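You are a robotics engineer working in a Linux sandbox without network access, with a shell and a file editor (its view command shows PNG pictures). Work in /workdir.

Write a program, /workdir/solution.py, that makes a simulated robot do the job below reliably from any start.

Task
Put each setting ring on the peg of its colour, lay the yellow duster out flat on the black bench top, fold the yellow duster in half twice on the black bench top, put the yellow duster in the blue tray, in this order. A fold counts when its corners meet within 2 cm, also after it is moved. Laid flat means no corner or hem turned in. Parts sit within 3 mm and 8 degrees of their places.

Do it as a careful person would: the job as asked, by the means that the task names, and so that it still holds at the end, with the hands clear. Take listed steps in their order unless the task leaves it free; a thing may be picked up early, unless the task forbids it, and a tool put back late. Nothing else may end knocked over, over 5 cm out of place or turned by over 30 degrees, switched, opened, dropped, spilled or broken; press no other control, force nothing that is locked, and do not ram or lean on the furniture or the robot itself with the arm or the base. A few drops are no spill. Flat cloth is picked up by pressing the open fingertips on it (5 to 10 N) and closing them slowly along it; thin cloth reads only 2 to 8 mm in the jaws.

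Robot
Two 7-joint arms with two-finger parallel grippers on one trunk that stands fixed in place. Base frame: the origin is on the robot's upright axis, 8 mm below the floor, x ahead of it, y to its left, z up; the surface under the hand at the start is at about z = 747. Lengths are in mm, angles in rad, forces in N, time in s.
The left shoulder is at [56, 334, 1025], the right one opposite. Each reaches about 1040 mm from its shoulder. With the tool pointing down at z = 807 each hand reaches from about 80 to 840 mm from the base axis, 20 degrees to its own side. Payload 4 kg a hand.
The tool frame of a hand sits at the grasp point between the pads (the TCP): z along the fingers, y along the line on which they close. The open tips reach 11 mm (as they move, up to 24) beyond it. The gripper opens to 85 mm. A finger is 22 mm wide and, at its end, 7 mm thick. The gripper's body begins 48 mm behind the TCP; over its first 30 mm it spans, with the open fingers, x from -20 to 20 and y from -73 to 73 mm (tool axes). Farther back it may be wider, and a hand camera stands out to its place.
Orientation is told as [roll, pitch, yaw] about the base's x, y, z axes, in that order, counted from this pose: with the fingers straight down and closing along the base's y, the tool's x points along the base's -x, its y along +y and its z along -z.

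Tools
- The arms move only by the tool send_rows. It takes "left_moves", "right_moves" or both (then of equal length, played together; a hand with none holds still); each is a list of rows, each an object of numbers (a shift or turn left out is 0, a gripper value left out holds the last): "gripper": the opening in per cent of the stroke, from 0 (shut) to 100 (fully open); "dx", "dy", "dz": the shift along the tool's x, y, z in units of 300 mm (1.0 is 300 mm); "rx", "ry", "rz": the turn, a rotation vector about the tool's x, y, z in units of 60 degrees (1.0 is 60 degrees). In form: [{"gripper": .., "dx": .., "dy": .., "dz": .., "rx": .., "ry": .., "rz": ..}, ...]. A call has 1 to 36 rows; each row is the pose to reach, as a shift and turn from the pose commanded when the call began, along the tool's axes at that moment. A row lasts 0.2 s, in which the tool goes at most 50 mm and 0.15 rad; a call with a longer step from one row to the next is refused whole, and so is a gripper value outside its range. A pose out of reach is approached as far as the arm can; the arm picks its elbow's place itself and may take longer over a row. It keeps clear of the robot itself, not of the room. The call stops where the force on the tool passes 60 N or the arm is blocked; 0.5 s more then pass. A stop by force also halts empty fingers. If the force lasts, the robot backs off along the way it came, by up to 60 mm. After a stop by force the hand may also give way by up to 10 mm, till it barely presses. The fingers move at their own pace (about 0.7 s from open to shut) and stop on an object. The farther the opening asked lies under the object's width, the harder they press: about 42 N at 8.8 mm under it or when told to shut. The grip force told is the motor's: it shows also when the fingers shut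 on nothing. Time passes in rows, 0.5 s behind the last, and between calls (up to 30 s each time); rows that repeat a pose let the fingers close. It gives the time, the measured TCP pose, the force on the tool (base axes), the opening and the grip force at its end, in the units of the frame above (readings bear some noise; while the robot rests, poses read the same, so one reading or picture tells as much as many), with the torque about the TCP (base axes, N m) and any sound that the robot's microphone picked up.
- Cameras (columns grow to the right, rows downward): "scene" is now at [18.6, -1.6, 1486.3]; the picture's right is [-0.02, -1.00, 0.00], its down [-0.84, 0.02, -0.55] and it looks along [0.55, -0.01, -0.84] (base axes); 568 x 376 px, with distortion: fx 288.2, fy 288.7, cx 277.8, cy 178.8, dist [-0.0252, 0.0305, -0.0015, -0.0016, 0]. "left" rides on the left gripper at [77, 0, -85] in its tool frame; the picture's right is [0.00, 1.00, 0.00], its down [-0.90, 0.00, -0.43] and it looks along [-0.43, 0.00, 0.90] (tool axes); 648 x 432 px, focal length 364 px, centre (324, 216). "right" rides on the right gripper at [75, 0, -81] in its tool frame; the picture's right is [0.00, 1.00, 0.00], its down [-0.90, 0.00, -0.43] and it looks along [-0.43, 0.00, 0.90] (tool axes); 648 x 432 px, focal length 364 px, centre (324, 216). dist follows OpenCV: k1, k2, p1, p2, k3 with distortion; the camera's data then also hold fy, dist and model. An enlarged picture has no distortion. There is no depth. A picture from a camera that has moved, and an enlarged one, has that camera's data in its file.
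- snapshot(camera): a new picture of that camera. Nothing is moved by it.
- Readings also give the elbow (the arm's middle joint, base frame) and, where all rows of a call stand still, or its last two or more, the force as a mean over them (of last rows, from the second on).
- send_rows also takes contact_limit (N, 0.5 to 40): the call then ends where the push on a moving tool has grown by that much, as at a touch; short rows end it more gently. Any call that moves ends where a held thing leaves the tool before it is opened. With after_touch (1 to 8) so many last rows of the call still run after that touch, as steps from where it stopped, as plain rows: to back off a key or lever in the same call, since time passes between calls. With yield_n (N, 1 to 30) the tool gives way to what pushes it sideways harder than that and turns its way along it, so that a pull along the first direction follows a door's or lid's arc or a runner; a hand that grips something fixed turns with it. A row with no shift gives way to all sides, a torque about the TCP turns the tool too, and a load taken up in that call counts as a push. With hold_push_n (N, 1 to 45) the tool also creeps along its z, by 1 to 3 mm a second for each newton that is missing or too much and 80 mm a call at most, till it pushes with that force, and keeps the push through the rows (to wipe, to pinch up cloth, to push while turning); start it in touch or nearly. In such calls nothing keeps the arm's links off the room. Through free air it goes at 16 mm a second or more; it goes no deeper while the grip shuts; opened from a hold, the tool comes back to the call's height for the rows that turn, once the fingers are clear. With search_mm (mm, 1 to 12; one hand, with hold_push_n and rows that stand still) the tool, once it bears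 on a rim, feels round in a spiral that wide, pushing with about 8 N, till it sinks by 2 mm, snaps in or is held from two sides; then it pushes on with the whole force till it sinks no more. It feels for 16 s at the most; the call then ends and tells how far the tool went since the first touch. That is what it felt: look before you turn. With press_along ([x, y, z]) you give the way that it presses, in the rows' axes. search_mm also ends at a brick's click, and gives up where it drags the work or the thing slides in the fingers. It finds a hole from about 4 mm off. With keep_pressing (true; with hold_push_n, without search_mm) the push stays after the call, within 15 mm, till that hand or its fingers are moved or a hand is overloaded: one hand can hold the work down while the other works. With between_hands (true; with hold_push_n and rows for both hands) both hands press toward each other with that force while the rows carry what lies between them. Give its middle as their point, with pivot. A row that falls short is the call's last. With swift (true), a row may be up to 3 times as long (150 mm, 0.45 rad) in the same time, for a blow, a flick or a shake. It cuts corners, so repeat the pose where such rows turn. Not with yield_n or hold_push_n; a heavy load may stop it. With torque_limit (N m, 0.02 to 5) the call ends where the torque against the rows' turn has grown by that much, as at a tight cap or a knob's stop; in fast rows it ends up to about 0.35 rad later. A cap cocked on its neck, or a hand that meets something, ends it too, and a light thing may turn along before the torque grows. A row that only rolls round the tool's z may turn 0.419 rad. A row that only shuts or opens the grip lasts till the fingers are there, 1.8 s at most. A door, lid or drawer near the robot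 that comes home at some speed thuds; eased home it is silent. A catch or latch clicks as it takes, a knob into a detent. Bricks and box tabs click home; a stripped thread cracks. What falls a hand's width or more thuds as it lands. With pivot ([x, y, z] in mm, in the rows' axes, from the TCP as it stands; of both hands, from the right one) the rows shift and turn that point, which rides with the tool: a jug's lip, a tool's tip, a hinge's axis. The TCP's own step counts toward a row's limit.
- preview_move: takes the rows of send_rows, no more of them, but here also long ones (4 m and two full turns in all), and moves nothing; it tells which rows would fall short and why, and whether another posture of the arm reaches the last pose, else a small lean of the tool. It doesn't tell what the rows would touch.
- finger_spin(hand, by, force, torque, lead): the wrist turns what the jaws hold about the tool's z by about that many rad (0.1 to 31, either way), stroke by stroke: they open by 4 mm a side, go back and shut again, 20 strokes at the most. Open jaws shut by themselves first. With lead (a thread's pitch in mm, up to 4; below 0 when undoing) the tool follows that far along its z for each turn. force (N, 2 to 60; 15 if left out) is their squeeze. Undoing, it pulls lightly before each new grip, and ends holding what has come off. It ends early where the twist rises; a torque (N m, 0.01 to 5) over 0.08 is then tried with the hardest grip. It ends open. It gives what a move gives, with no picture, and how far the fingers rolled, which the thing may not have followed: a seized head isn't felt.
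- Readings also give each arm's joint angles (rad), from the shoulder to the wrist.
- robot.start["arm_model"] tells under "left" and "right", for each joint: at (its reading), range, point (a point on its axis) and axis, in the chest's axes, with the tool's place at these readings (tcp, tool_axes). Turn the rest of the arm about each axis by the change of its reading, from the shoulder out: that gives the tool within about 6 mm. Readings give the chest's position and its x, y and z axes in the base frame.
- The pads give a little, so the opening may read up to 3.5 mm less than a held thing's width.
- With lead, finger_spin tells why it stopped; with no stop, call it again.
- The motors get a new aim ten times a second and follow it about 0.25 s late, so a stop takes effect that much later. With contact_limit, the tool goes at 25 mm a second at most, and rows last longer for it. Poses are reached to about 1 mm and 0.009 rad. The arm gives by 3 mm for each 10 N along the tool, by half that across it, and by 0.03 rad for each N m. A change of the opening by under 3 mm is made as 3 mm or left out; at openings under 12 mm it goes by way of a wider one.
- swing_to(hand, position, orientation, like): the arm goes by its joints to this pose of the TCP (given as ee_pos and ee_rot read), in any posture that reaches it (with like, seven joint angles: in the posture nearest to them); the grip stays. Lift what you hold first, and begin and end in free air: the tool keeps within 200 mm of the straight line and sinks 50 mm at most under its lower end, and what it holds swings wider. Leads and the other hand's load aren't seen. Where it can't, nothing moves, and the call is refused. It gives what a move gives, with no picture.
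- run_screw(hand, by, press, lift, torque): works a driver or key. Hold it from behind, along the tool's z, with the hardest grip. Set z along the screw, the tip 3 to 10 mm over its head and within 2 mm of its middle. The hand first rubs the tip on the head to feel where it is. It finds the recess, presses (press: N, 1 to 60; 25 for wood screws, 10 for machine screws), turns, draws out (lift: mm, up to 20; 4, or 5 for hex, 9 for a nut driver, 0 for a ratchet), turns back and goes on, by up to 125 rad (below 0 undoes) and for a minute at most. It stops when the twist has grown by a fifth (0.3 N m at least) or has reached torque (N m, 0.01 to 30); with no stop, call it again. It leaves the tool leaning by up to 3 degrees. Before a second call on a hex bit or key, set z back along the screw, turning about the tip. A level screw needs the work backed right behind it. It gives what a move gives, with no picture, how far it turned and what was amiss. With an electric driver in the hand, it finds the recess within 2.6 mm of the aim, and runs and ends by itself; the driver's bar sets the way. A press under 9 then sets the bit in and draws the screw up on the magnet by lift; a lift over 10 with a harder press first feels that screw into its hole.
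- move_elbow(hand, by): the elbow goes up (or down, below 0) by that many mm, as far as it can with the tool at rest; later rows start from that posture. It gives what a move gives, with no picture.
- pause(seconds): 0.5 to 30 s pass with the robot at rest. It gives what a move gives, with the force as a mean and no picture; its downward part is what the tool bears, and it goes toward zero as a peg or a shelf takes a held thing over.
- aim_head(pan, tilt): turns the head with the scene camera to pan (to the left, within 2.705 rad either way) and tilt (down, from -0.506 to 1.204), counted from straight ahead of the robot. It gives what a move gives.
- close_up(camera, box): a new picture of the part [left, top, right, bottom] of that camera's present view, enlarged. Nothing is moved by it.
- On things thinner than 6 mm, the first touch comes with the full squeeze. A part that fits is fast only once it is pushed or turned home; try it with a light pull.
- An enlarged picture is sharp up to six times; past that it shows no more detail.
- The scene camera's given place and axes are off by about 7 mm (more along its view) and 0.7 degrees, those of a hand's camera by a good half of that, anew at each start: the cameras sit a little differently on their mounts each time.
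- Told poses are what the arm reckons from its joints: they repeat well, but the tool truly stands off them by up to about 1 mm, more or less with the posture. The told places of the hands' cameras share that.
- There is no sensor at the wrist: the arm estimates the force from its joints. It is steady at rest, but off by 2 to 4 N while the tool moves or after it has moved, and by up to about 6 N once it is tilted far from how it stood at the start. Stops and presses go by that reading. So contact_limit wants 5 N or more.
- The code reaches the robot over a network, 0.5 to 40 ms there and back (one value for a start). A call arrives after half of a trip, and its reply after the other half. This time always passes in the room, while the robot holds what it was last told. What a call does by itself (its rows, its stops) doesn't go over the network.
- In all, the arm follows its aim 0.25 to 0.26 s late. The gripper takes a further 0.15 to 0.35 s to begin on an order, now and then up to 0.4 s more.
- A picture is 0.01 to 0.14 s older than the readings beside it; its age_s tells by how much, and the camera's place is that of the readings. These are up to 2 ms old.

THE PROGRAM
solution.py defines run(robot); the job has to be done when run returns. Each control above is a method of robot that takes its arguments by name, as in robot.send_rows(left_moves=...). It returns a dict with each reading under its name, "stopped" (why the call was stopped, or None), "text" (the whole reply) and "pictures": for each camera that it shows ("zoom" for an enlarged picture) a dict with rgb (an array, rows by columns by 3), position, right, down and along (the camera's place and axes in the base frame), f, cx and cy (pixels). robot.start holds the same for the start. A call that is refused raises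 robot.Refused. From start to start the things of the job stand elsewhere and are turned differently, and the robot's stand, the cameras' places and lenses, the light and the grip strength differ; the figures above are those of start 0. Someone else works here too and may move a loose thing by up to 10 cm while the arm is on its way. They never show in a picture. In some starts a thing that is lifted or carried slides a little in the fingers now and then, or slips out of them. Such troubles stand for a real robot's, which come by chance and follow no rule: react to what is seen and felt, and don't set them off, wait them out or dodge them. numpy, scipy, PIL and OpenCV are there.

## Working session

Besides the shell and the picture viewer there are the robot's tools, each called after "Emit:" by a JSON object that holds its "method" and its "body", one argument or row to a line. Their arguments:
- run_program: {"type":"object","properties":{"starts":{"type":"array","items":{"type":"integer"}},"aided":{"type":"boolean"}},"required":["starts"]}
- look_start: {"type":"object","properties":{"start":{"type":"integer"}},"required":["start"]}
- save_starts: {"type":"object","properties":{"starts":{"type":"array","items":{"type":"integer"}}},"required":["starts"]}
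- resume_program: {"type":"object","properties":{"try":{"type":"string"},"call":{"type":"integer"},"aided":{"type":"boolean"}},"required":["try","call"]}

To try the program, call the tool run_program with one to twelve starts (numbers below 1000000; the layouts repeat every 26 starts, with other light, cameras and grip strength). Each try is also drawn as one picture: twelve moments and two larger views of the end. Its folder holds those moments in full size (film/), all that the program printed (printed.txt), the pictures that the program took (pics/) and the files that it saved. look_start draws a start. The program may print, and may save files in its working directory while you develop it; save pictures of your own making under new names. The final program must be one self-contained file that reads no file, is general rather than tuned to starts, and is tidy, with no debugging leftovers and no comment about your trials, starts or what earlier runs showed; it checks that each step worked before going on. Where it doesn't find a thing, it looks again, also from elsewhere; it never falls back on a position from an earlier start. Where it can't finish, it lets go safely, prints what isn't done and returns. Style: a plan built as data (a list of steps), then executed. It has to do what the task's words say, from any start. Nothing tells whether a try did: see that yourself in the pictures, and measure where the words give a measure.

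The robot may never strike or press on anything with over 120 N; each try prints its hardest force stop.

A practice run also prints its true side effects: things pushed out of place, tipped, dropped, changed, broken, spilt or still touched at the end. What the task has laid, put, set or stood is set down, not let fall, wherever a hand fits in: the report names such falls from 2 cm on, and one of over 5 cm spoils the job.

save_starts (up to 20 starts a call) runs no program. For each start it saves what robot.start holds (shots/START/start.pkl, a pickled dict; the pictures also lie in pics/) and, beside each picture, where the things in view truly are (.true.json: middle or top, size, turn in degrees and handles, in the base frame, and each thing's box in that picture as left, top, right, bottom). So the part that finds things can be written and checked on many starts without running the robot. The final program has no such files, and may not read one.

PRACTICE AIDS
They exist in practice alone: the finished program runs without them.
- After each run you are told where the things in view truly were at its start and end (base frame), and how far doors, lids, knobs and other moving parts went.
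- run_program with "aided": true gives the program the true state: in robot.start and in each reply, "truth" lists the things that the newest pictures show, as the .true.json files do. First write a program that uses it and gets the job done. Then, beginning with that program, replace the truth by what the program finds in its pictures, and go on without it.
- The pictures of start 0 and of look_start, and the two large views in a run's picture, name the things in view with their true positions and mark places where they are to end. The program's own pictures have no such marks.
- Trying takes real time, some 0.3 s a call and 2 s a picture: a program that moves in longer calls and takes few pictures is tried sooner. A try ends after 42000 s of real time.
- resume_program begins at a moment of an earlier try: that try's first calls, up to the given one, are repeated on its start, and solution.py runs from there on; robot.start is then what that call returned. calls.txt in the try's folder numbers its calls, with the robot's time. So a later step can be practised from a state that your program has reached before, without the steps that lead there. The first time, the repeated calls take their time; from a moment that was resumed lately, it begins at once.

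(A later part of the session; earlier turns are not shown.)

```bash
cd /workdir; cat src/70_cloth.py src/75_flat.py
```

```text
# ---------------------------------------------------------------------------------------------
# Seeing the duster
# ---------------------------------------------------------------------------------------------

class Shape:
    """The duster's outline as one picture shows it."""

    def __init__(self, plan, mask):
        self.plan, self.mask, self.area = plan, mask, plan.area(mask)
        cells = max(cv2.findContours(mask.astype(np.uint8), cv2.RETR_EXTERNAL,
                                     cv2.CHAIN_APPROX_NONE)[0], key=len)[:, 0]
        self.outline = plan.grid[cells[:, 1], cells[:, 0]]
        self.hull, self.box = hull_of(self.outline), box_round(self.outline)
        self.middle = self.box.mean(axis=0)
        self.corners = largest_quadrangle(self.hull)
        self.side = np.sqrt(cv2.contourArea(np.float32(self.corners)))

    def outermost(self, way, among=slice(None)):
        points = self.outline[among]
        return points[(points @ way).argmax()]

    def around(self, xy, radius):
        """The share of the way round a point that is cloth, and the way to that cloth."""
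        ways = toward(np.linspace(0, 2 * np.pi, 120, endpoint=False)).T
        cloth = self.plan.sample(self.mask.astype(np.float32), (xy + radius * ways)[None])[0]
        return cloth.mean(), unit(cloth @ ways)

    def bluntness(self, xy):
        """By how many degrees the outline at a point differs from a square corner."""
        return np.mean([abs(360 * self.around(xy, radius)[0] - 90) for radius in (12, 25, 50)])

    def waviness(self, a, b):
        """How far the outline strays from the straight line between two of its points."""
        return max(abs(gap([self.outline], xy)) for xy in np.linspace(a, b, 20))

    def facing(self, way):
        """The corners anticlockwise, beginning with the two whose side faces that way."""
        turns = [np.roll(self.corners, -i, axis=0) for i in range(4)]
        return max(turns, key=lambda c: unit(c[1] - c[0]) @ left_of(toward(way)))

    def frame(self, way):
        """The rectangle that fits the middle parts of the four sides: its middle, the direction
        of its side nearest to the heading `way`, its length that way and its width."""
        corners, ends = self.facing(way), []
        for a, b in zip(corners, np.roll(corners, -1, axis=0)):
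            along, inward = (self.outline - a) @ (b - a) / dist(a, b) ** 2, left_of(unit(b - a))
            depth = (self.outline - a) @ inward
            ends.append([a + share * (b - a) + inward * np.median(depth[(abs(along - share) < 0.17) & (depth < 60)])
                         for share in (0.27, 0.73)])
        (far, left, near, right), runs = np.mean(ends, axis=1), np.diff(ends, axis=1)[:, 0]
        ahead = unit(runs[3] - runs[1] + left_of(runs[2] - runs[0]))
        middle = (far + near) @ ahead / 2 * ahead + (left + right) @ left_of(ahead) / 2 * left_of(ahead)
        return middle, ahead, (far - near) @ ahead, (left - right) @ left_of(ahead)

    def ledge(self, corner, along, inward):
        """How far lower layers stick out at the side that runs from a corner: the hem that lies
        on them shows as a thin dark line."""
        runs, depths = np.arange(24.0, 64.0), np.arange(-16.0, 48.0, 0.5)
        strip, view = corner + runs[:, None, None] * along + depths[:, None] * inward, self.plan.view
        green = cv2.remap(view.rgb[..., 1], np.float32(view.pixels(strip, self.plan.z)), None, cv2.INTER_LINEAR)
        dark = ndimage.gaussian_filter1d(np.log(green + 5), 1.6, axis=1, order=2)
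        rim = hem = np.median(depths[(self.plan.sample(np.float32(self.mask), strip) > 0.5).argmax(axis=1)])
        rows, columns = np.indices(dark.shape)
        for slant in np.arange(-0.6, 0.61, 0.04):
            lines = ndimage.map_coordinates(dark, [rows, columns + slant * (rows - rows.mean())], order=1)
            hem = depths[np.percentile(lines, 35, axis=0) > 2.6 * np.median(np.abs(dark))].max(initial=hem)
        return hem - rim

    def corner_gap(self, way):
        """How far apart the stacked corners that point toward a heading are seen to lie."""
        corner, after, _, before = np.roll(self.corners, -(self.corners @ toward(way)).argmax(), axis=0)
        one, other = unit(after - corner), unit(before - corner)
        return 1.15 * np.hypot(self.ledge(corner, one, left_of(one)), self.ledge(corner, other, -left_of(other)))

    def overhang(self, length, width):
        """By how much the outline exceeds a size; a top layer that hides the others does that."""
        return (np.linalg.norm(length_and_width(self.box), axis=1) - (length, width)).max()

    def is_rectangle(self, length, width, slack):
        sides = np.linalg.norm(self.corners - np.roll(self.corners, 1, axis=0), axis=1)
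        misfit = min(np.abs(sides - wanted * 2).max() for wanted in ([length, width], [width, length]))
        blunt = max(min(dist(c, b) for c in self.corners) for b in self.box)
        wavy = max(map(self.waviness, self.corners, np.roll(self.corners, 1, axis=0)))
        DBG('  rect', sides, 'misfit', misfit, 'blunt', blunt, 'wavy', wavy, 'area', self.area / length / width)
        return misfit < slack and blunt < 1.3 * slack and wavy < 0.8 * slack


def largest_quadrangle(hull):
    points = cv2.approxPolyDP(np.float32(hull), 0.7, True)[:, 0].astype(float)
    points = np.repeat(points, 1 if len(points) > 3 else 4, axis=0)
    quads = points[np.array(list(itertools.combinations(range(len(points)), 4)))]
    one, other = quads[:, 2] - quads[:, 0], quads[:, 3] - quads[:, 1]
    return quads[(one[:, 0] * other[:, 1] - one[:, 1] * other[:, 0]).argmax()]


def cloth_in(bench, plan):
    """What is yellow, with the duller shades that border on it."""
    yellow, dull = plan.coloured("yellow"), plan.coloured("warm")
    if "stand" in bench.outlines:
        foot = bench.outlines["stand"]
        top = [plan.view.lifted(xy, bench.z + BLOCK_HEIGHT, plan.z) for xy in foot]
        stand = plan.inside(hull_of([*foot, *top]))
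        yellow, dull = yellow & ~stand, dull & ~plan.shaped(stand, cv2.MORPH_DILATE, 16)
    yellow = plan.shaped(yellow, cv2.MORPH_OPEN, 4)
    grown = ndimage.binary_dilation(yellow, iterations=int(12 * plan.scale), mask=dull | yellow)
    return ndimage.binary_fill_holes(plan.shaped(grown, cv2.MORPH_CLOSE, 4))


def look_at_duster(bench, middle, half):
    view = bench.eyes.close("scene", middle, bench.z, half + 15)
    plan = Plan(view, middle, half + 70, bench.z + 2)
    for mask in plan.patches(cloth_in(bench, plan), 6000)[:1]:
        shape = Shape(plan, mask)
        bench.outlines["duster"] = shape.hull
        SHOW(shape)
        return shape
    raise Setback("the yellow duster is out of sight")


def find_duster(bench):
    """Looks at the whole duster with the hands out of the way."""
    bench.rest()
    for pan, tilt in (HEAD_AIM, (0.0, 0.7), (0.6, 0.95), (-0.6, 0.95)):
        bench.aim(pan, tilt)
        plan = Plan(bench.eyes.whole("scene"), (620, 0), 620, bench.z + 2, 0.4)
        for patch in plan.patches(cloth_in(bench, plan), 6000)[:1]:
            middle, half = cv2.minEnclosingCircle(np.float32(plan.grid[patch]))
            return look_at_duster(bench, np.array(middle), half)
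    raise Setback("the yellow duster was not found")


# ---------------------------------------------------------------------------------------------
# Handling the duster
# ---------------------------------------------------------------------------------------------

Station = namedtuple("Station", "xy height way lean")


def finger_room(bench, xy):
    """How far a place is from the stand and from the tray's rim."""
    return min(gap([bench.outlines["stand"]], xy), abs(gap([bench.outlines["tray"]], xy)))


def choose_grips(bench, spots, orders=None, turns=(0.0,), swing=0.0):
    """Shares out the spots (a place and the heading of the ridge to raise there) among the hands,
    which are to turn by `swing` afterwards. Returns the pose in which each hand pinches; None if
    the arms cannot do it."""
    def choices(hand, xy, ridge):
        for flip, turn, lean in itertools.product((0, np.pi), turns, np.linspace(-0.6, 0.6, 9)):
            yaw = wound(hand, xy, ridge + flip + turn)
            p = tip_pose(xy, bench.z + 11 * abs(np.sin(lean)), yaw, lean * toward(yaw))
            reach = min(ease(hand, p), ease(hand, shifted(p, dz=CLEAR_HEIGHT)), bench.arms.wall_room(p))
            if reach > 0:
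                twist = abs(yaw + swing - easy_yaw(hand, xy))
                yield comfort(reach) - 150 * abs(lean) - 90 * abs(turn) - 3 * twist, p

    best, grips = -np.inf, None
    if min(finger_room(bench, xy) for xy, _ in spots) < 20:
        return None
    for order in orders or itertools.permutations(HANDS, len(spots)):
        for picks in itertools.product(*(choices(h, *spot) for h, spot in zip(order, spots))):
            merit, poses = sum(m for m, _ in picks), {h: p for h, (_, p) in zip(order, picks)}
            if merit > best:
                room = min(apart(poses), apart({h: shifted(p, dz=LARGEST_SIDE / 2) for h, p in poses.items()}))
                merit += comfort(room + 15) + 0.05 * min(room - 100, 0)
                if merit > best and room > 0:
                    best, grips = merit, poses
    return grips


def check_unmoved(bench, name, colour, height):
    """Makes sure that nothing of a thing shows outside the outline by which the hands are led."""
    outline, z = bench.outlines[name], bench.z + height
    middle, half = box_round(outline).mean(axis=0), np.ptp(outline, axis=0).max() / 2 + 100
    plan = Plan(bench.eyes.close("scene", middle, z, half), middle, half, z, 0.7)
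    strayed = plan.coloured(colour) & ~plan.shaped(plan.inside(outline), cv2.MORPH_DILATE, 16 + 2 * height)
    strayed &= ~plan.shaped(plan.inside(bench.outlines["stand"]), cv2.MORPH_DILATE, 60)
    for point, inward in bench.edges:
        strayed &= (plan.grid - point) @ inward > 0
    DBG('  strayed', plan.area(strayed))
    if plan.patches(strayed, 400):
        raise Setback(f"the {name} is no longer where it was seen")


def touch_down(bench, grips, span):
    """Presses the fingertips, `span` apart, on the cloth."""
    if grips is None:
        raise Spoilt("the duster lies out of the hands' reach")
    DBG('  grips', *[(h, tip_of(p)[:2], np.degrees(p[3:])) for h, p in grips.items()], apart(grips))
    arms = bench.arms
    bench.go({h: shifted(p, dz=50) for h, p in grips.items()}, opening=span)
    for hand in grips:
        arms.raise_elbow(hand)
    arms.follow({h: [shifted(p, dz=30), shifted(p, dz=2)] for h, p in grips.items()}, step=5, contact_limit=9)
    check_unmoved(bench, "duster", "yellow", 2)
    if any(arms.position(h)[2] > p[2] + 27 for h, p in grips.items()):
        raise Setback("the fingers met something above the cloth")
    arms.grip(grips, span, span, span, hold_push_n=PRESS)


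def leaving(at):
    """The stations by which open fingers leave the edge that they have laid down."""
    return [at._replace(xy=at.xy + 45 * np.tan(at.lean) * toward(at.way), height=height)
            for height in (at.height + 45, CLEAR_HEIGHT)]


class Carry:
    """Hands that hold the duster and lead it, as one, along the heading `way`."""

    def __init__(self, bench, hands, way):
        self.bench, self.arms, self.way = bench, bench.arms, way
        grips = {h: self.arms.pose(h) for h in hands}
        tips = {h: tip_of(p)[:2] for h, p in grips.items()}
        self.start = np.mean(list(tips.values()), axis=0)
        self.aside = {h: (xy - self.start) @ left_of(toward(way)) for h, xy in tips.items()}
        self.yaws = {h: p[3] - way for h, p in grips.items()}
        self.splay = self.toe = 0.0

    @property
    def span(self):
        return np.ptp(list(self.aside.values()))

    def widen(self, span):
        self.aside = {h: np.sign(aside) * span / 2 for h, aside in self.aside.items()}

    def stretch(self, at, most):
        """Moves the hands apart till the cloth between them is taut, and eases it again."""
        if self.span < most:
            self.widen(most)
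            self.through(at, step=3, contact_limit=7)
            self.widen(dist(*(tip_of(self.arms.pose(h)) for h in HANDS)) - 12)
            DBG('  span', self.span)

    def poses(self, at):
        """The hands' poses at a station, and how well they suit the arms."""
        ahead, left = toward(at.way), left_of(toward(at.way))
        for splay in np.arange(0, self.splay + 0.01, 0.05):
            found = {h: within_reach(h, at.xy + aside * left, self.bench.z + at.height,
                                     at.way + self.yaws[h] - self.toe * np.sign(aside),
                                     at.lean * ahead + splay * np.sign(aside) * left)
                     for h, aside in self.aside.items()}
            poses = {h: p for h, (_, p) in found.items()}
            if not self.splay or apart(poses) > 15:
                break
        room = min(apart(poses) + 20, *map(self.arms.wall_room, poses.values()))
        return poses, sum(merit for merit, _ in found.values()) + comfort(room)

    def through(self, *stations, step=30, **options):
        poses = [self.poses(at)[0] for at in stations]
        self.arms.follow({h: [p[h] for p in poses] for h in self.aside}, step=step, slack=45, **options)
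        self.way = stations[-1].way
        if min(map(self.arms.width, self.aside)) < EMPTY:
            raise Setback("the duster slipped out of the fingers")

    def let_go(self, at, opening=34):
        self.arms.grip(list(self.aside), opening)
        self.bench.put_back = None
        clear = [self.poses(station)[0] for station in leaving(at)]
        self.arms.follow({h: [p[h] for p in clear] for h in self.aside})


def runway(bench, length, lead, lean, middle, way):
    """The stations by which cloth that hangs `length` long is laid round `middle`, with the hands
    ending `lead` beyond it. The hem is first drawn over the bench's front edge, which combs out
    its corners, or else brushed along the top."""
    end, uphill = middle + lead * toward(way), bench.front[1] @ toward(way)
    if uphill > 0.8:
        outside = (bench.onto_bench(end) + 30 + 60 * lean) / uphill
        opening = (outside, 1.05 * length + 10), (outside, 0.62 * length), (35, 25 + 0.05 * length)
    else:
        opening = (1.25 * length + 28, 1.05 * length + 5), (0.75 * length + 13, 0.78 * length), (0.1 * length, 0.12 * length + 3)
    return [Station(end - back * toward(way), height, way, lean) for back, height in (*opening, (0, 14))]


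def roominess(bench, middles, way, length, width):
    """A score for each of these middles: how clear of other things cloth would lie round it."""
    fine, coarse = np.linspace(-0.5, 0.5, 25), np.linspace(-0.4, 0.4, 7)
    under = np.vstack([grid_of(fine, (-0.5, 0.5)), grid_of((-0.5, 0.5), fine), grid_of(coarse, coarse)])
    points = middles[:, None] + under * (length, width) @ [toward(way), left_of(toward(way))]
    free = bench.room("duster")(points).min(axis=1)
    return comfort(free - 5) + 10 * np.minimum(free - 5, 0)


def choose_runway(carry, length, width, stations_for, way, turn):
    """Where to lay the hanging cloth: clear of other things, within reach, and as near to the
    middle of the workplace and to the heading `way` as that allows."""
    middles = grid_of(range(320, 700, 8), range(-280, 380, 10))
    options = []
    for off in np.arange(-turn, turn + 0.05, 0.1):
        brushed = roominess(carry.bench, middles - 40 * toward(way + off), way + off, length, width)
        merit = (roominess(carry.bench, middles, way + off, length, width) + 0.1 * brushed
                 - 40 * abs(off) - 0.06 * np.linalg.norm(middles - WORK_PLACE, axis=1))
        options += [(merit[i], way + off, middles[i]) for i in np.argsort(-merit)[np.arange(20) ** 2]]
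    best, stations = -np.inf, None
    for merit, way, middle in sorted(options, key=lambda option: -option[0])[:500]:
        if merit > best:
            trial = stations_for(middle, way)
            merit += carry.poses(trial[0])[1] / 2 + min(carry.poses(at)[1] for at in (trial[-1], *leaving(trial[-1])))
            if merit > best:
                best, stations = merit, trial
    DBG('  runway', stations[-1].xy, np.degrees(stations[-1].way), best)
    return stations


def free_middle(bench):
    """The middle of a part of the workplace that has room for the duster."""
    middles = grid_of(range(380, 560, 20), range(-200, 200, 20))
    merit = roominess(bench, middles, 0, 300, 300) - 0.1 * np.linalg.norm(middles - WORK_PLACE, axis=1)
    return middles[merit.argmax()]


def lay_aside(bench):
    """Lays whatever cloth the hands still hold down on the bench."""
    arms = bench.arms
    held = {h: arms.pose(h) for h in HANDS if arms.holds(h)}
    for hand in set(HANDS) - set(held):
        bench.go({hand: REST[hand]}, opening=34)
    if held:
        *xy, height = np.mean([tip_of(p) for p in held.values()], axis=0) - bench.z * UP
        middle = free_middle(bench)
        way = [(middle - [130, 0], height), (middle + [min(height, 300) / 2, 0], 35)] if height > 75 else [(xy, 35)]
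        arms.follow({h: [within_reach(h, tip_of(p)[:2] + to - xy, bench.z + up, p[3], p[4:])[1] for to, up in way]
                     for h, p in held.items()}, step=25, slack=80)
        arms.grip(list(held), 34)
    bench.put_back = None


def bite_again(arms, hands):
    """Eases and shuts again the fingers that a kink in the cloth props open."""
    before = dict.fromkeys(hands, np.inf)
    for _ in range(3):
        before = {h: arms.width(h) for h in before if arms.width(h) > ONE_RIDGE and abs(arms.width(h) - before[h]) > 0.5}
        if before:
            arms.grip(before, 13, 0, 0)
            DBG('  bite', *before.items(), [arms.width(h) for h in hands])


def take_up(bench, grips, way, span, layers=1):
    """Pinches up ridges of cloth by closing the pressed fingertips along it."""
    touch_down(bench, grips, span)
    bench.arms.grip(grips, *np.arange(span, 12, -9), 0, 0, 0, hold_push_n=PRESS)
    if layers == 1:
        bite_again(bench.arms, grips)
    DBG('  pinch', [bench.arms.width(h) for h in grips])
    if min(map(bench.arms.width, grips)) < EMPTY:
        bench.arms.grip(grips, span)
        bench.misses += 1
        raise Setback("the fingers did not catch the cloth")
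    bench.put_back, bench.misses = partial(lay_aside, bench), 0
    return Carry(bench, grips, way)


# ---------------------------------------------------------------------------------------------
# Laying the duster flat
# ---------------------------------------------------------------------------------------------

HANGING = Station(np.array([520.0, 0.0]), LARGEST_SIDE + 20, 0.0, 0.0)
ANY_TURN = (0.0, 0.4, -0.4, 0.8, -0.8, 1.2, -1.2)
FAR_PATS = 0.0, [(82, 14), (68, 36), (68, 14), (54, 14), (40, 14), (26, 14), (11, 12)]
NEAR_PATS = np.pi, [(40, 14), (26, 36), (26, 14), (11, 58), (11, 36), (11, 12)]


def is_flat(bench, shape, slack):
    clear = gap([shape.hull], np.vstack(bench.others("duster"))) > -6 and gap(bench.others("duster"), shape.hull) > -6
    return clear and shape.side > 0.945 * LARGEST_SIDE and shape.is_rectangle(shape.side, shape.side, slack)


def is_heap(shape):
    return shape.side < 0.7 * LARGEST_SIDE


def front_of_heap(shape):
    """The left and right ends of the pleated edge that a heap turns to the robot."""
    grid, right = shape.plan.grid, shape.outermost(unit([-1, -0.6]))
    spacing = np.linalg.norm(shape.outline - right, axis=1)
    left = shape.outermost(unit([-1, 0.25]), (spacing > min(80, 0.8 * spacing.max())) & (spacing < 180))
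    out, across = left_of(unit(left - right)), unit(left - right)
    whole = shape.plan.shaped(shape.mask, cv2.MORPH_CLOSE, 10)
    parts = shape.plan.patches(whole & ((grid - right) @ out > -40), 0)
    edge = grid[np.any([part for part in parts if ((grid[part] - left) @ across).min() < 5], axis=0)]
    return edge[(edge @ (out + across)).argmax()], right


def spots_behind(shape, first, second, back, inset):
    """Where a line that runs `back` mm behind two points of the outline enters and leaves the
    cloth, each moved in by `inset`."""
    along = unit(second - first)
    reach = np.arange(-12, dist(first, second) + 12)
    inward = unit(shape.plan.grid[shape.mask].mean(axis=0) - (first + second) / 2)
    line = first + back * inward + reach[:, None] * along
    on_cloth = line[shape.plan.sample(np.float32(shape.mask), line[None])[0] > 0.5]
    return [(on_cloth[0] + inset * along, heading(along)), (on_cloth[-1] - inset * along, heading(along))]


def hem_merit(shape, facing):
    """How much the side that faces that way looks like a hem between two free corners: its
    length, less something for blunt ends."""
    a, b = shape.facing(facing)[:2]
    DBG('  hem', np.degrees(facing), dist(a, b), shape.bluntness(a), shape.bluntness(b), shape.waviness(a, b))
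    return dist(a, b) - sum(6 * max(shape.bluntness(end) - 14, 0) for end in (a, b))


def fetch(bench, shape):
    """Drags the duster with one hand to where there is room for both."""
    middle, plan = free_middle(bench), shape.plan
    inner = plan.grid[::8, ::8][plan.shaped(shape.mask, cv2.MORPH_ERODE, 50)[::8, ::8]]
    xy = max(inner, key=lambda xy: 10 * min(finger_room(bench, xy), 45) - dist(xy, middle))
    way = heading(middle - shape.middle)
    carry = take_up(bench, choose_grips(bench, [(xy, way + np.pi / 2)], turns=ANY_TURN), way, 44)
    goal = Station(carry.start + middle - shape.middle, 20, way, 0)
    carry.through(Station(carry.start, 90, way, 0), goal._replace(height=90), goal)
    carry.let_go(goal)


def hang_up(bench, shape, grips):
    """Lifts the duster in front of the robot, with the cloth between the hands drawn out."""
    way = heading(left_of(tip_of(grips["right"]) - tip_of(grips["left"])))
    carry = take_up(bench, grips, way, 38)
    carry.splay = 0.7
    carry.through(Station(carry.start, 70, way, 0), step=20)
    carry.through(Station((carry.start + HANGING.xy) / 2, 280, way / 2, 0), HANGING)
    carry.stretch(HANGING, LARGEST_SIDE - 40)
    SHOW(bench.eyes.close("scene", HANGING.xy, bench.z + 280, 250))
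    return carry


def open_out(bench, carry):
    """Draws the hanging duster onto the bench over its front edge, till the two corners that come
    last lie free."""
    stations_for = partial(runway, bench, LARGEST_SIDE, LARGEST_SIDE / 2 - 50, 0)
    stations = choose_runway(carry, LARGEST_SIDE - 40, LARGEST_SIDE - 30, stations_for, heading(bench.front[1]), 0.3)
    trailing = stations[-1].way + np.pi
    for carry.toe, enough in ((0.0, 280), (-0.5, 240), (-0.2, 0)):
        carry.through(HANGING, *stations)
        if hem_merit(look_at_duster(bench, stations[-1].xy + 130 * toward(trailing), 250), trailing) > enough:
            break
    carry.let_go(stations[-1])


def lay_out(bench):
    """Lays the duster, which hangs by one hem, down toward the robot."""
    outward = heading(-bench.front[1])
    carry = Carry(bench, HANDS, outward)
    stations_for = partial(runway, bench, LARGEST_SIDE - 24, LARGEST_SIDE / 2 - 34, -0.3)
    stations = choose_runway(carry, LARGEST_SIDE - 8, LARGEST_SIDE - 8, stations_for, outward, 0.3)
    down = stations[-1]._replace(height=4, lean=0)
    carry.through(*stations, down)
    carry.let_go(down, 44)


def pat_hem(bench, shape, facing, places):
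    """Pats out the kinks that pinches have left near the two corners of a side. The places are
    given by how far they lie behind that side and in from its ends."""
    arms, ends = bench.arms, shape.facing(facing)[:2]
    inward = left_of(unit(ends[1] - ends[0]))
    grips = choose_grips(bench, spots_behind(shape, *ends, *places[0]), turns=(0.0, 0.4, -0.4))
    if not grips:
        return
    touch_down(bench, grips, 0)
    down = {hand: arms.pose(hand) for hand in HANDS}
    arms.rise(HANDS, 18)
    for back, inset in np.diff(places, axis=0):
        for hand, p in down.items():
            to_middle = left_of(inward) * np.sign((ends.mean(axis=0) - p[:2]) @ left_of(inward))
            down[hand] = shifted(p, back * inward + inset * to_middle)
            arms.raise_elbow(hand)
        arms.follow({h: [shifted(p, dz=up) for up in (18, 8, 0, 0, 16, 18)] for h, p in down.items()})


def pat_corners(bench, shape):
    """Pats all four corners flat, a second time if need be, and returns the outline afterwards."""
    for _ in range(2):
        for facing, places in (FAR_PATS, NEAR_PATS):
            with contextlib.suppress(Setback):
                pat_hem(bench, shape, facing, places)
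            shape = find_duster(bench)
        if is_flat(bench, shape, 9):
            break
    return shape


def sides_to_take(shape, opened):
    """The pairs of points by which the duster might be lifted, the most promising first. After an
    opening that is the side that came last."""
    if opened:
        return [shape.facing(np.pi)[:2]]
    if is_heap(shape):
        return [front_of_heap(shape)]
    facings = {np.pi: 25, np.pi / 2: 0, -np.pi / 2: 0}
    return [shape.facing(way)[:2] for way in sorted(facings, key=lambda way: -hem_merit(shape, way) - facings[way])]


def lay_flat(bench):
    """Opens the duster out till two opposite hems have shown their whole length, and then lays
    it out. If they stay equally short, a third hem is turned in; the duster is then laid out as
    it is and taken from the side."""
    openings, span = 0, 0.0
    for attempt in range(12):
        shape = find_duster(bench)
        if not openings and is_flat(bench, shape, 23):
            shape = pat_corners(bench, shape)
            if is_flat(bench, shape, max(10.5, 7 + attempt)):
                bench.duster_side = max(shape.frame(0)[2:])
                return
        hem = hem_merit(shape, np.pi)
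        whole = openings and min(span + 20, hem) > LARGEST_SIDE - 20 - 15 * min(openings, 6)
        ready = whole or (openings > 1 and hem > 230 and abs(span + 26 - hem) < 15)
        back = 14 if ready else 65 if openings or not is_heap(shape) else 33
        choices = (choose_grips(bench, spots_behind(shape, *ends, back, 11 + 12 * bench.misses), turns=ANY_TURN)
                   for ends in sides_to_take(shape, openings))
        grips = next(filter(None, choices), None)
        if not grips:
            fetch(bench, shape)
            continue
        carry = hang_up(bench, shape, grips)
        if ready:
            lay_out(bench)
        else:
            open_out(bench, carry)
        openings, span = 0 if ready else openings + 1, carry.span
    raise Setback("the duster does not lie flat yet")
```

```bash
cd /workdir; cat src/78_fold.py src/80_plan.py src/dev.py
```

```text
# ---------------------------------------------------------------------------------------------
# Folding the duster and putting it away
# ---------------------------------------------------------------------------------------------

Pinch = namedtuple("Pinch", "inset span behind layers")

FIRST_FOLD = Pinch(inset=50, span=38, behind=4.5, layers=1)
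SECOND_FOLD = Pinch(inset=31, span=68, behind=-1.0, layers=2)


def take_by_middle(bench, shape, ways, pinch):
    """Pinches the cloth on its middle line across the first of these headings that the arms can
    manage. Hems stand up a little, and so seem to lie farther off than they do."""
    for way in ways:
        middle, ahead, _, width = shape.frame(way)
        DBG('  frame', middle, ahead * 1000, _, width, bench.duster_side)
        middle = middle - [2.5, 0] - pinch.behind * ahead
        aside = (width / 2 - pinch.inset) * left_of(ahead)
        spots = [(middle + side * aside, heading(aside)) for side in (1, -1)]
        grips = choose_grips(bench, spots, swing=ways[0] - way)
        if grips:
            return take_up(bench, grips, heading(ahead), pinch.span, pinch.layers)
    fetch(bench, shape)
    raise Spoilt("the duster had to be brought within reach")


def fold(bench, carry, length, width, laid_way, lean):
    """Lifts cloth by its middle line and lays it down, folded, behind that line, which then
    faces about the heading `laid_way`."""
    stations = choose_runway(carry, length, width,
                             partial(runway, bench, length, length / 2 - 22, lean), laid_way, 0.6)
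    carry.through(Station(carry.start, 60, carry.way, 0), Station(carry.start, length + 10, carry.way, 0),
                  *stations)
    carry.let_go(stations[-1])
    bench.crease = carry.way


def corners_meet(shape, length, width, ways):
    """Whether the cloth has that size and the corners stacked toward these headings meet, with
    something to spare for what is still to be done with it."""
    apart_by = max(shape.overhang(length, width), *map(shape.corner_gap, ways))
    DBG('  meet', shape.overhang(length, width), *map(shape.corner_gap, ways))
    return shape.is_rectangle(length, width, 26) and apart_by < CORNERS_MEET - 4


def fold_once(bench):
    side, shape = bench.duster_side, find_duster(bench)
    if not is_flat(bench, shape, 22):
        raise Spoilt("the duster no longer lies flat")
    carry = take_by_middle(bench, shape, (-np.pi / 2, 0.0), FIRST_FOLD)
    fold(bench, carry, side / 2, side, -np.pi / 2, 0.17)
    if not corners_meet(find_duster(bench), side, side / 2, bench.crease + np.pi * np.array([0.75, 1.25])):
        raise Spoilt("the corners of the first fold do not meet")


def fold_again(bench):
    side, shape = bench.duster_side, find_duster(bench)
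    if not shape.is_rectangle(side, side / 2, 28):
        raise Spoilt("the first fold has come apart")
    carry = take_by_middle(bench, shape, [bench.crease + np.pi / 2], SECOND_FOLD)
    fold(bench, carry, side / 2, side / 2, heading(bench.front[1]), 0.5)
    if not corners_meet(find_duster(bench), side / 2, side / 2, [bench.crease + 0.75 * np.pi]):
        raise Spoilt("the corners of the second fold do not meet")


def take_by_closed_corner(bench, shape, hand):
    """Pinches the folded duster where both creases meet, for there a pull acts on all layers."""
    corner = shape.outermost(toward(bench.crease - np.pi / 4))
    way = heading(corner - shape.middle)
    spot = corner - (22 + 6 * min(bench.misses, 2)) * toward(way), way
    return take_up(bench, choose_grips(bench, [spot], [[hand]], (0.0, 0.3, -0.3)), way, 56, 4)


def way_into_tray(carry, shape):
    """The stations by which the folded duster is slid to the tray and drawn in over a corner."""
    tray = carry.bench.outlines["tray"]
    middle = tray.mean(axis=0)
    diagonal = max(tray - middle, key=lambda half: half @ (toward(carry.way) + unit(middle - carry.start)))
    ahead, way = unit(diagonal), carry.way + wrap(heading(diagonal) - carry.way)
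    rim, end = middle - diagonal + 12 * ahead, middle + (dist(carry.start, shape.middle) - 2) * ahead
    slide = rim - min(60, (rim - carry.start) @ ahead - 10) * ahead - carry.start
    swerve = wrap(heading(slide) - way) * min(np.linalg.norm(slide) / 300, 0.8)
    return [Station(carry.start + 0.1 * slide, 10, carry.way, 0),
            Station(carry.start + 0.5 * slide, 10, way + swerve, 0),
            Station(carry.start + slide, 12, way + swerve / 2, 0),
            Station(rim - 25 * ahead, 48, way + swerve / 3, 0),
            Station(rim + 25 * ahead, 44, way + swerve / 5, 0),
            Station(end - 35 * ahead, 42, way, 0), Station(end, 35, way, 0), Station(end, 15, way, 0)]


def slide_into_tray(bench, shape):
    carry = take_by_closed_corner(bench, shape, nearer_hand(bench.outlines["tray"].mean(axis=0)))
    stations = way_into_tray(carry, shape)
    for part in (stations[:2], stations[2:4], stations[4:7], stations[7:]):
        check_unmoved(bench, "tray", "blue", TRAY_HEIGHT)
        carry.through(*part, step=20)
        bench.crease = carry.way + np.pi / 4
    carry.let_go(stations[-1], 44)


def put_in_tray(bench):
    side = bench.duster_side / 2
    for moved in (False, True):
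        find_tray(bench)
        shape = find_duster(bench)
        DBG('  meet', shape.corner_gap(bench.crease + 0.75 * np.pi))
        if not shape.is_rectangle(side, side, 38) or shape.corner_gap(bench.crease + 0.75 * np.pi) > CORNERS_MEET + 4:
            raise Spoilt("the folds have come apart")
        DBG('  in tray', max(gap([bench.outlines["tray"]], xy) for xy in shape.hull))
        if max(gap([bench.outlines["tray"]], xy) for xy in shape.hull) < 0:
            return
        if moved:
            raise Setback("the duster does not lie within the tray")
        slide_into_tray(bench, shape)


# ---------------------------------------------------------------------------------------------
# The plan
# ---------------------------------------------------------------------------------------------

Step = namedtuple("Step", "aim action tries rests_on", defaults=(3, None))

LAY_FLAT = Step("lay the duster out flat", lay_flat, 10)
STEPS = [
    Step("move the hands out of the way", get_ready),
    Step("measure the bench's height", feel_bench),
    Step("find the pegs", find_stand),
    Step("find the duster", find_duster),
    Step("find the tray", find_tray),
    Step("find the rings", find_rings),
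    *(Step(f"put the {colour} ring on its peg", partial(put_ring, colour=colour), 7) for colour in COLOURS),
    Step("fit the head's camera to the hand's", calibrate_head),
    LAY_FLAT,
    Step("fold the duster in half", fold_once, 5, LAY_FLAT),
    Step("fold the duster in half again", fold_again, 5, LAY_FLAT),
    Step("put the duster in the tray", put_in_tray, 5, LAY_FLAT),
    Step("see that the rings are still on their pegs", check_rings),
]


def let_go_safely(bench):
    """Sets down what the hands hold, opens them a little and takes them out of the way."""
    arms = bench.arms
    for _ in range(3):
        if bench.put_back:
            with contextlib.suppress(Setback):
                bench.put_back()
    bench.put_back = None
    for hand in filter(arms.holds, HANDS):
        with contextlib.suppress(Setback):
            arms.rise([hand], bench.level(5) - arms.position(hand)[2], step=5, contact_limit=8)
        arms.grip([hand], arms.width(hand) + 25)
    with contextlib.suppress(Setback):
        bench.rest()


def execute(bench, steps):
    """Takes the steps in order; repeats one that fails, after the one it rests on if need be."""
    at, failures = 0, Counter()
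    while at < len(steps):
        step = steps[at]
        try:
            DBG('STEP', step.aim, bench)
            step.action(bench)
            at += 1
        except (Setback, ValueError, IndexError, cv2.error) as trouble:
            DBG('SETBACK', trouble)
            print(f"Could not {step.aim} this time: {trouble}")
            let_go_safely(bench)
            failures[step.aim] += 1
            if isinstance(trouble, Spoilt) and step.rests_on:
                at = steps.index(step.rests_on)
            if failures[step.aim] >= step.tries:
                print("Not done: " + "; ".join(step.aim for step in steps[at:]))
                return
    print("All steps are done.")


def run(robot):
    execute(Bench(robot), STEPS)

# ---- development harness (not part of the final program) ----
import time, pickle
A=np.array; rad=np.radians; DEV=None; MOST=800
np.set_printoptions(precision=1,suppress=True,linewidth=200)
class Dev:
    def __init__(s,robot,verbose=True):
        s._r=robot; s.Refused=robot.Refused; s.n=0; s.start=robot.start; s.T={}; s.v=verbose; s.log=open('log.txt','w'); s.cam=None; s.t0=time.time()
        if 'left_ee_pos' not in s.start: s.start=s.pause(seconds=0.5)
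        s.note(s.start); globals()['DEV']=s; s.shapes=[]
    def note(s,o):
        for x in o.get('truth',[]): s.T[x['name']]=x
    def say(s,*a):
        print(*a,file=s.log,flush=True)
        if s.v: print(*a)
    def __getattr__(s,name):
        def f(**k):
            t=time.time()
            try: o=getattr(s._r,name)(**k)
            except s._r.Refused as e:
                s.say('>> REFUSED',name,e); raise
            s.n+=1; s.note(o)
            if s.n>MOST: raise SystemExit('dev guard')
            if 'left_ee_pos' in o:
                ex=[l for l in o['text'].split('\n') if not l.startswith(('t:','left_','right_','chest','head pan','left joints','right joints'))]
                nr=len(k.get('left_moves',k.get('right_moves',[])))
                s.say('>>',s.n,name[:5],nr,f"{time.time()-t:.0f}s t{o['t']}",*[f"| {h[0]} {o[h+'_ee_pos']} y{np.degrees(o[h+'_ee_rot'][2]):.0f} F{o.get(h+'_mean force',o[h+'_contact_force'])} w{o[h+'_width']} e{o[h+'_elbow'][1]:.0f} j{o[h+'_joint angles'][6]:.1f}" for h in HANDS if h+'_moves' in k or k.get('hand')==h or name=='pause'],*[e[:160] for e in ex])
            else: print('>>',s.n,name,k if name!='preview_move' else '',file=s.log,flush=True)
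            return o
        return f
    def see(s,P=None,r=220,name='',cam='scene'):
        if P is None or s.cam is None or cam!='scene':
            o=s.snapshot(camera=cam); c=o['pictures'][cam]
            if cam=='scene': s.cam=c
        else: c=s.cam
        if P is not None:
            d=A(P,float)-c['position']; z=d@c['along']; u=c['cx']+c['f']*(d@c['right'])/z; v=c['cy']+c['f']*(d@c['down'])/z
            H,W=c['rgb'].shape[:2]; h=min(r*c['f']/z,H/2); w=min(h*1.5,W/2); u=np.clip(u,w,W-w); v=np.clip(v,h,H-h)
            o=s.close_up(camera=cam,box=[int(u-w),int(v-h),int(u+w),int(v+h)]); c=o['pictures']['zoom']
        cv2.imwrite(f'v{s.n:03d}_{name}.png',c['rgb'][:,:,::-1]); s.tell(name); return c
    def tell(s,name=''):
        d=s.T.get('yellow duster')
        if d: s.say('   duster',name,A(d['own_corners']).astype(int).tolist(),'open',d['lies_open'],'top',d['top_z'],{k:v for k,v in d.items() if k not in('name','centre','corners','own_corners','lies_open','top_z')} or '')
    @property
    def C(s): return A(s.T['yellow duster']['own_corners'])[:,:2]
    @property
    def z(s): return s.T['black bench top']['top'][2]
PARK={'left':pose((330,400),1030,np.pi),'right':pose((330,-400),1030,np.pi)}
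def home(a):
    for h in HANDS:
        a.call('swing_to',hand=h,position=list(PARK[h][:3]),orientation=[0,0,float(np.pi)],like=[-0.25,0.15,0,1.9,0,1.1,0])
def park(a): a.follow({h:[PARK[h]] for h in HANDS})
def DBG(*a):
    if a[0]=='STEP':
        if a[1].startswith(('lay','pat','fold','put the duster')): save_state(DEV,a[2])
        a=a[:2]
    if a[0]=='SETBACK':
        print('#',DEV.n,end=' ')
        if not isinstance(a[1],Setback): import traceback; print(traceback.format_exc()[-600:])
    np.set_printoptions(precision=1,suppress=True,linewidth=200,legacy='1.25')
    f=lambda x: round(float(x),2) if isinstance(x,(float,np.floating)) else tuple(map(f,x)) if isinstance(x,tuple) else x
    t=' '.join(str(f(x)) for x in a).replace('array(','').replace('])',']')
    print(f'#{DEV.n}',t,file=DEV.log,flush=True)
def spread(r):
    C=A(r.T['yellow duster']['own_corners']); return [int(dist(C[i],C[j])) for i,j in ((0,1),(1,2),(2,3),(3,0),(0,2),(1,3))]
def SHOW(x):
    r=DEV
    if isinstance(x,View): cv2.imwrite(f'w{r.n:03d}.png',np.uint8(np.clip(x.rgb,0,255))[:,:,::-1]); return
    v=x.plan.view; im=np.uint8(np.clip(v.rgb,0,255))[:,:,::-1].copy(); z=x.plan.z
    for u in v.pixels(x.outline[::4],z): cv2.circle(im,tuple(np.round(u).astype(int)),0,(255,0,255),1)
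    for u in v.pixels(x.corners,z): cv2.circle(im,tuple(np.round(u).astype(int)),6,(0,255,0),1)
    d=r.T.get('yellow duster')
    if d:
        for i,c in enumerate(d['own_corners']):
            u=v.pixels(c[:2],c[2]).astype(int); cv2.circle(im,tuple(u),2,(0,0,255),-1); cv2.putText(im,str(i),tuple(u+6),0,0.5,(255,255,255),1)
        cv2.putText(im,f"{d['lies_open']} {spread(r)}",(65,im.shape[0]-8),0,0.7,(255,255,255),1); DBG('TRUE',d['lies_open'],spread(r),A(d['own_corners']).astype(int).tolist())
    cv2.imwrite(f'v{r.n:03d}.png',im)
    r.shapes.append(dict(n=r.n,rgb=np.uint8(np.clip(v.rgb,0,255)),place=v.place,axes=v.axes,lens=v.lens,z=z,outline=x.outline,truth=d)); pickle.dump(r.shapes,open('shapes.pkl','wb'))

KEEP=('z','front','outlines','pegs','ring_hand','head','duster_side','crease','edges','radii','seated')
def save_state(r,b):
    import base64
    d={k:getattr(b,k) for k in KEEP if hasattr(b,k)}; d['pegs']={c:tuple(p) for c,p in b.pegs.items()}; d['errors']=b.eyes.errors
    open(f'state{r.n:03d}.txt','w').write(base64.b64encode(pickle.dumps(d)).decode())
def load_state(r,text):
    import base64
    d=pickle.loads(base64.b64decode(text)); r.start=dict(r.start,pictures={}); b=Bench(r)
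    for c,e in d.pop('errors').items(): b.eyes.errors[c][:]=e
    d['pegs']={c:Round(*p) for c,p in d['pegs'].items()}; b.__dict__.update(d); p,n=b.edges[-1]; b.arms.wall=p-30*n,n
    for c in ('scene',*HANDS): b.eyes.whole(c)
    return b
def layers(r,way):
    C=A(r.T['yellow duster']['own_corners']); D=C-C.mean(0); return np.round(np.c_[D[:,:2]@toward(way),D[:,:2]@left_of(toward(way)),D[:,2]]).astype(int).tolist()
def snap(b,cam,name=''):
    v=b.eyes.whole(cam); cv2.imwrite(f'w{DEV.n:03d}{name}.png',np.uint8(np.clip(v.rgb,0,255))[:,:,::-1])
def side_cam(b,hand,xy,frm,d=200):
    # a low sideways look with a hand camera from heading frm
    seat,sight=b.eyes.seat(hand); p=pose(xy,b.z,wound(hand,xy,frm+np.pi),0.75*toward(frm)); p[:3]-=axes_of(p)@(seat+d*sight); p[2]=max(p[2],b.level(25)); b.go({hand:p},opening=85); b.eyes.whole(hand)
def zoom(b,cam,xy,half,h=10): SHOW(b.eyes.close(cam,xy,b.z+h,half))
def variant():
    import os
    for k in range(100):
        try: os.close(os.open(f'/tmp/variant_{k}',os.O_CREAT|os.O_EXCL)); return k
        except FileExistsError: pass
```

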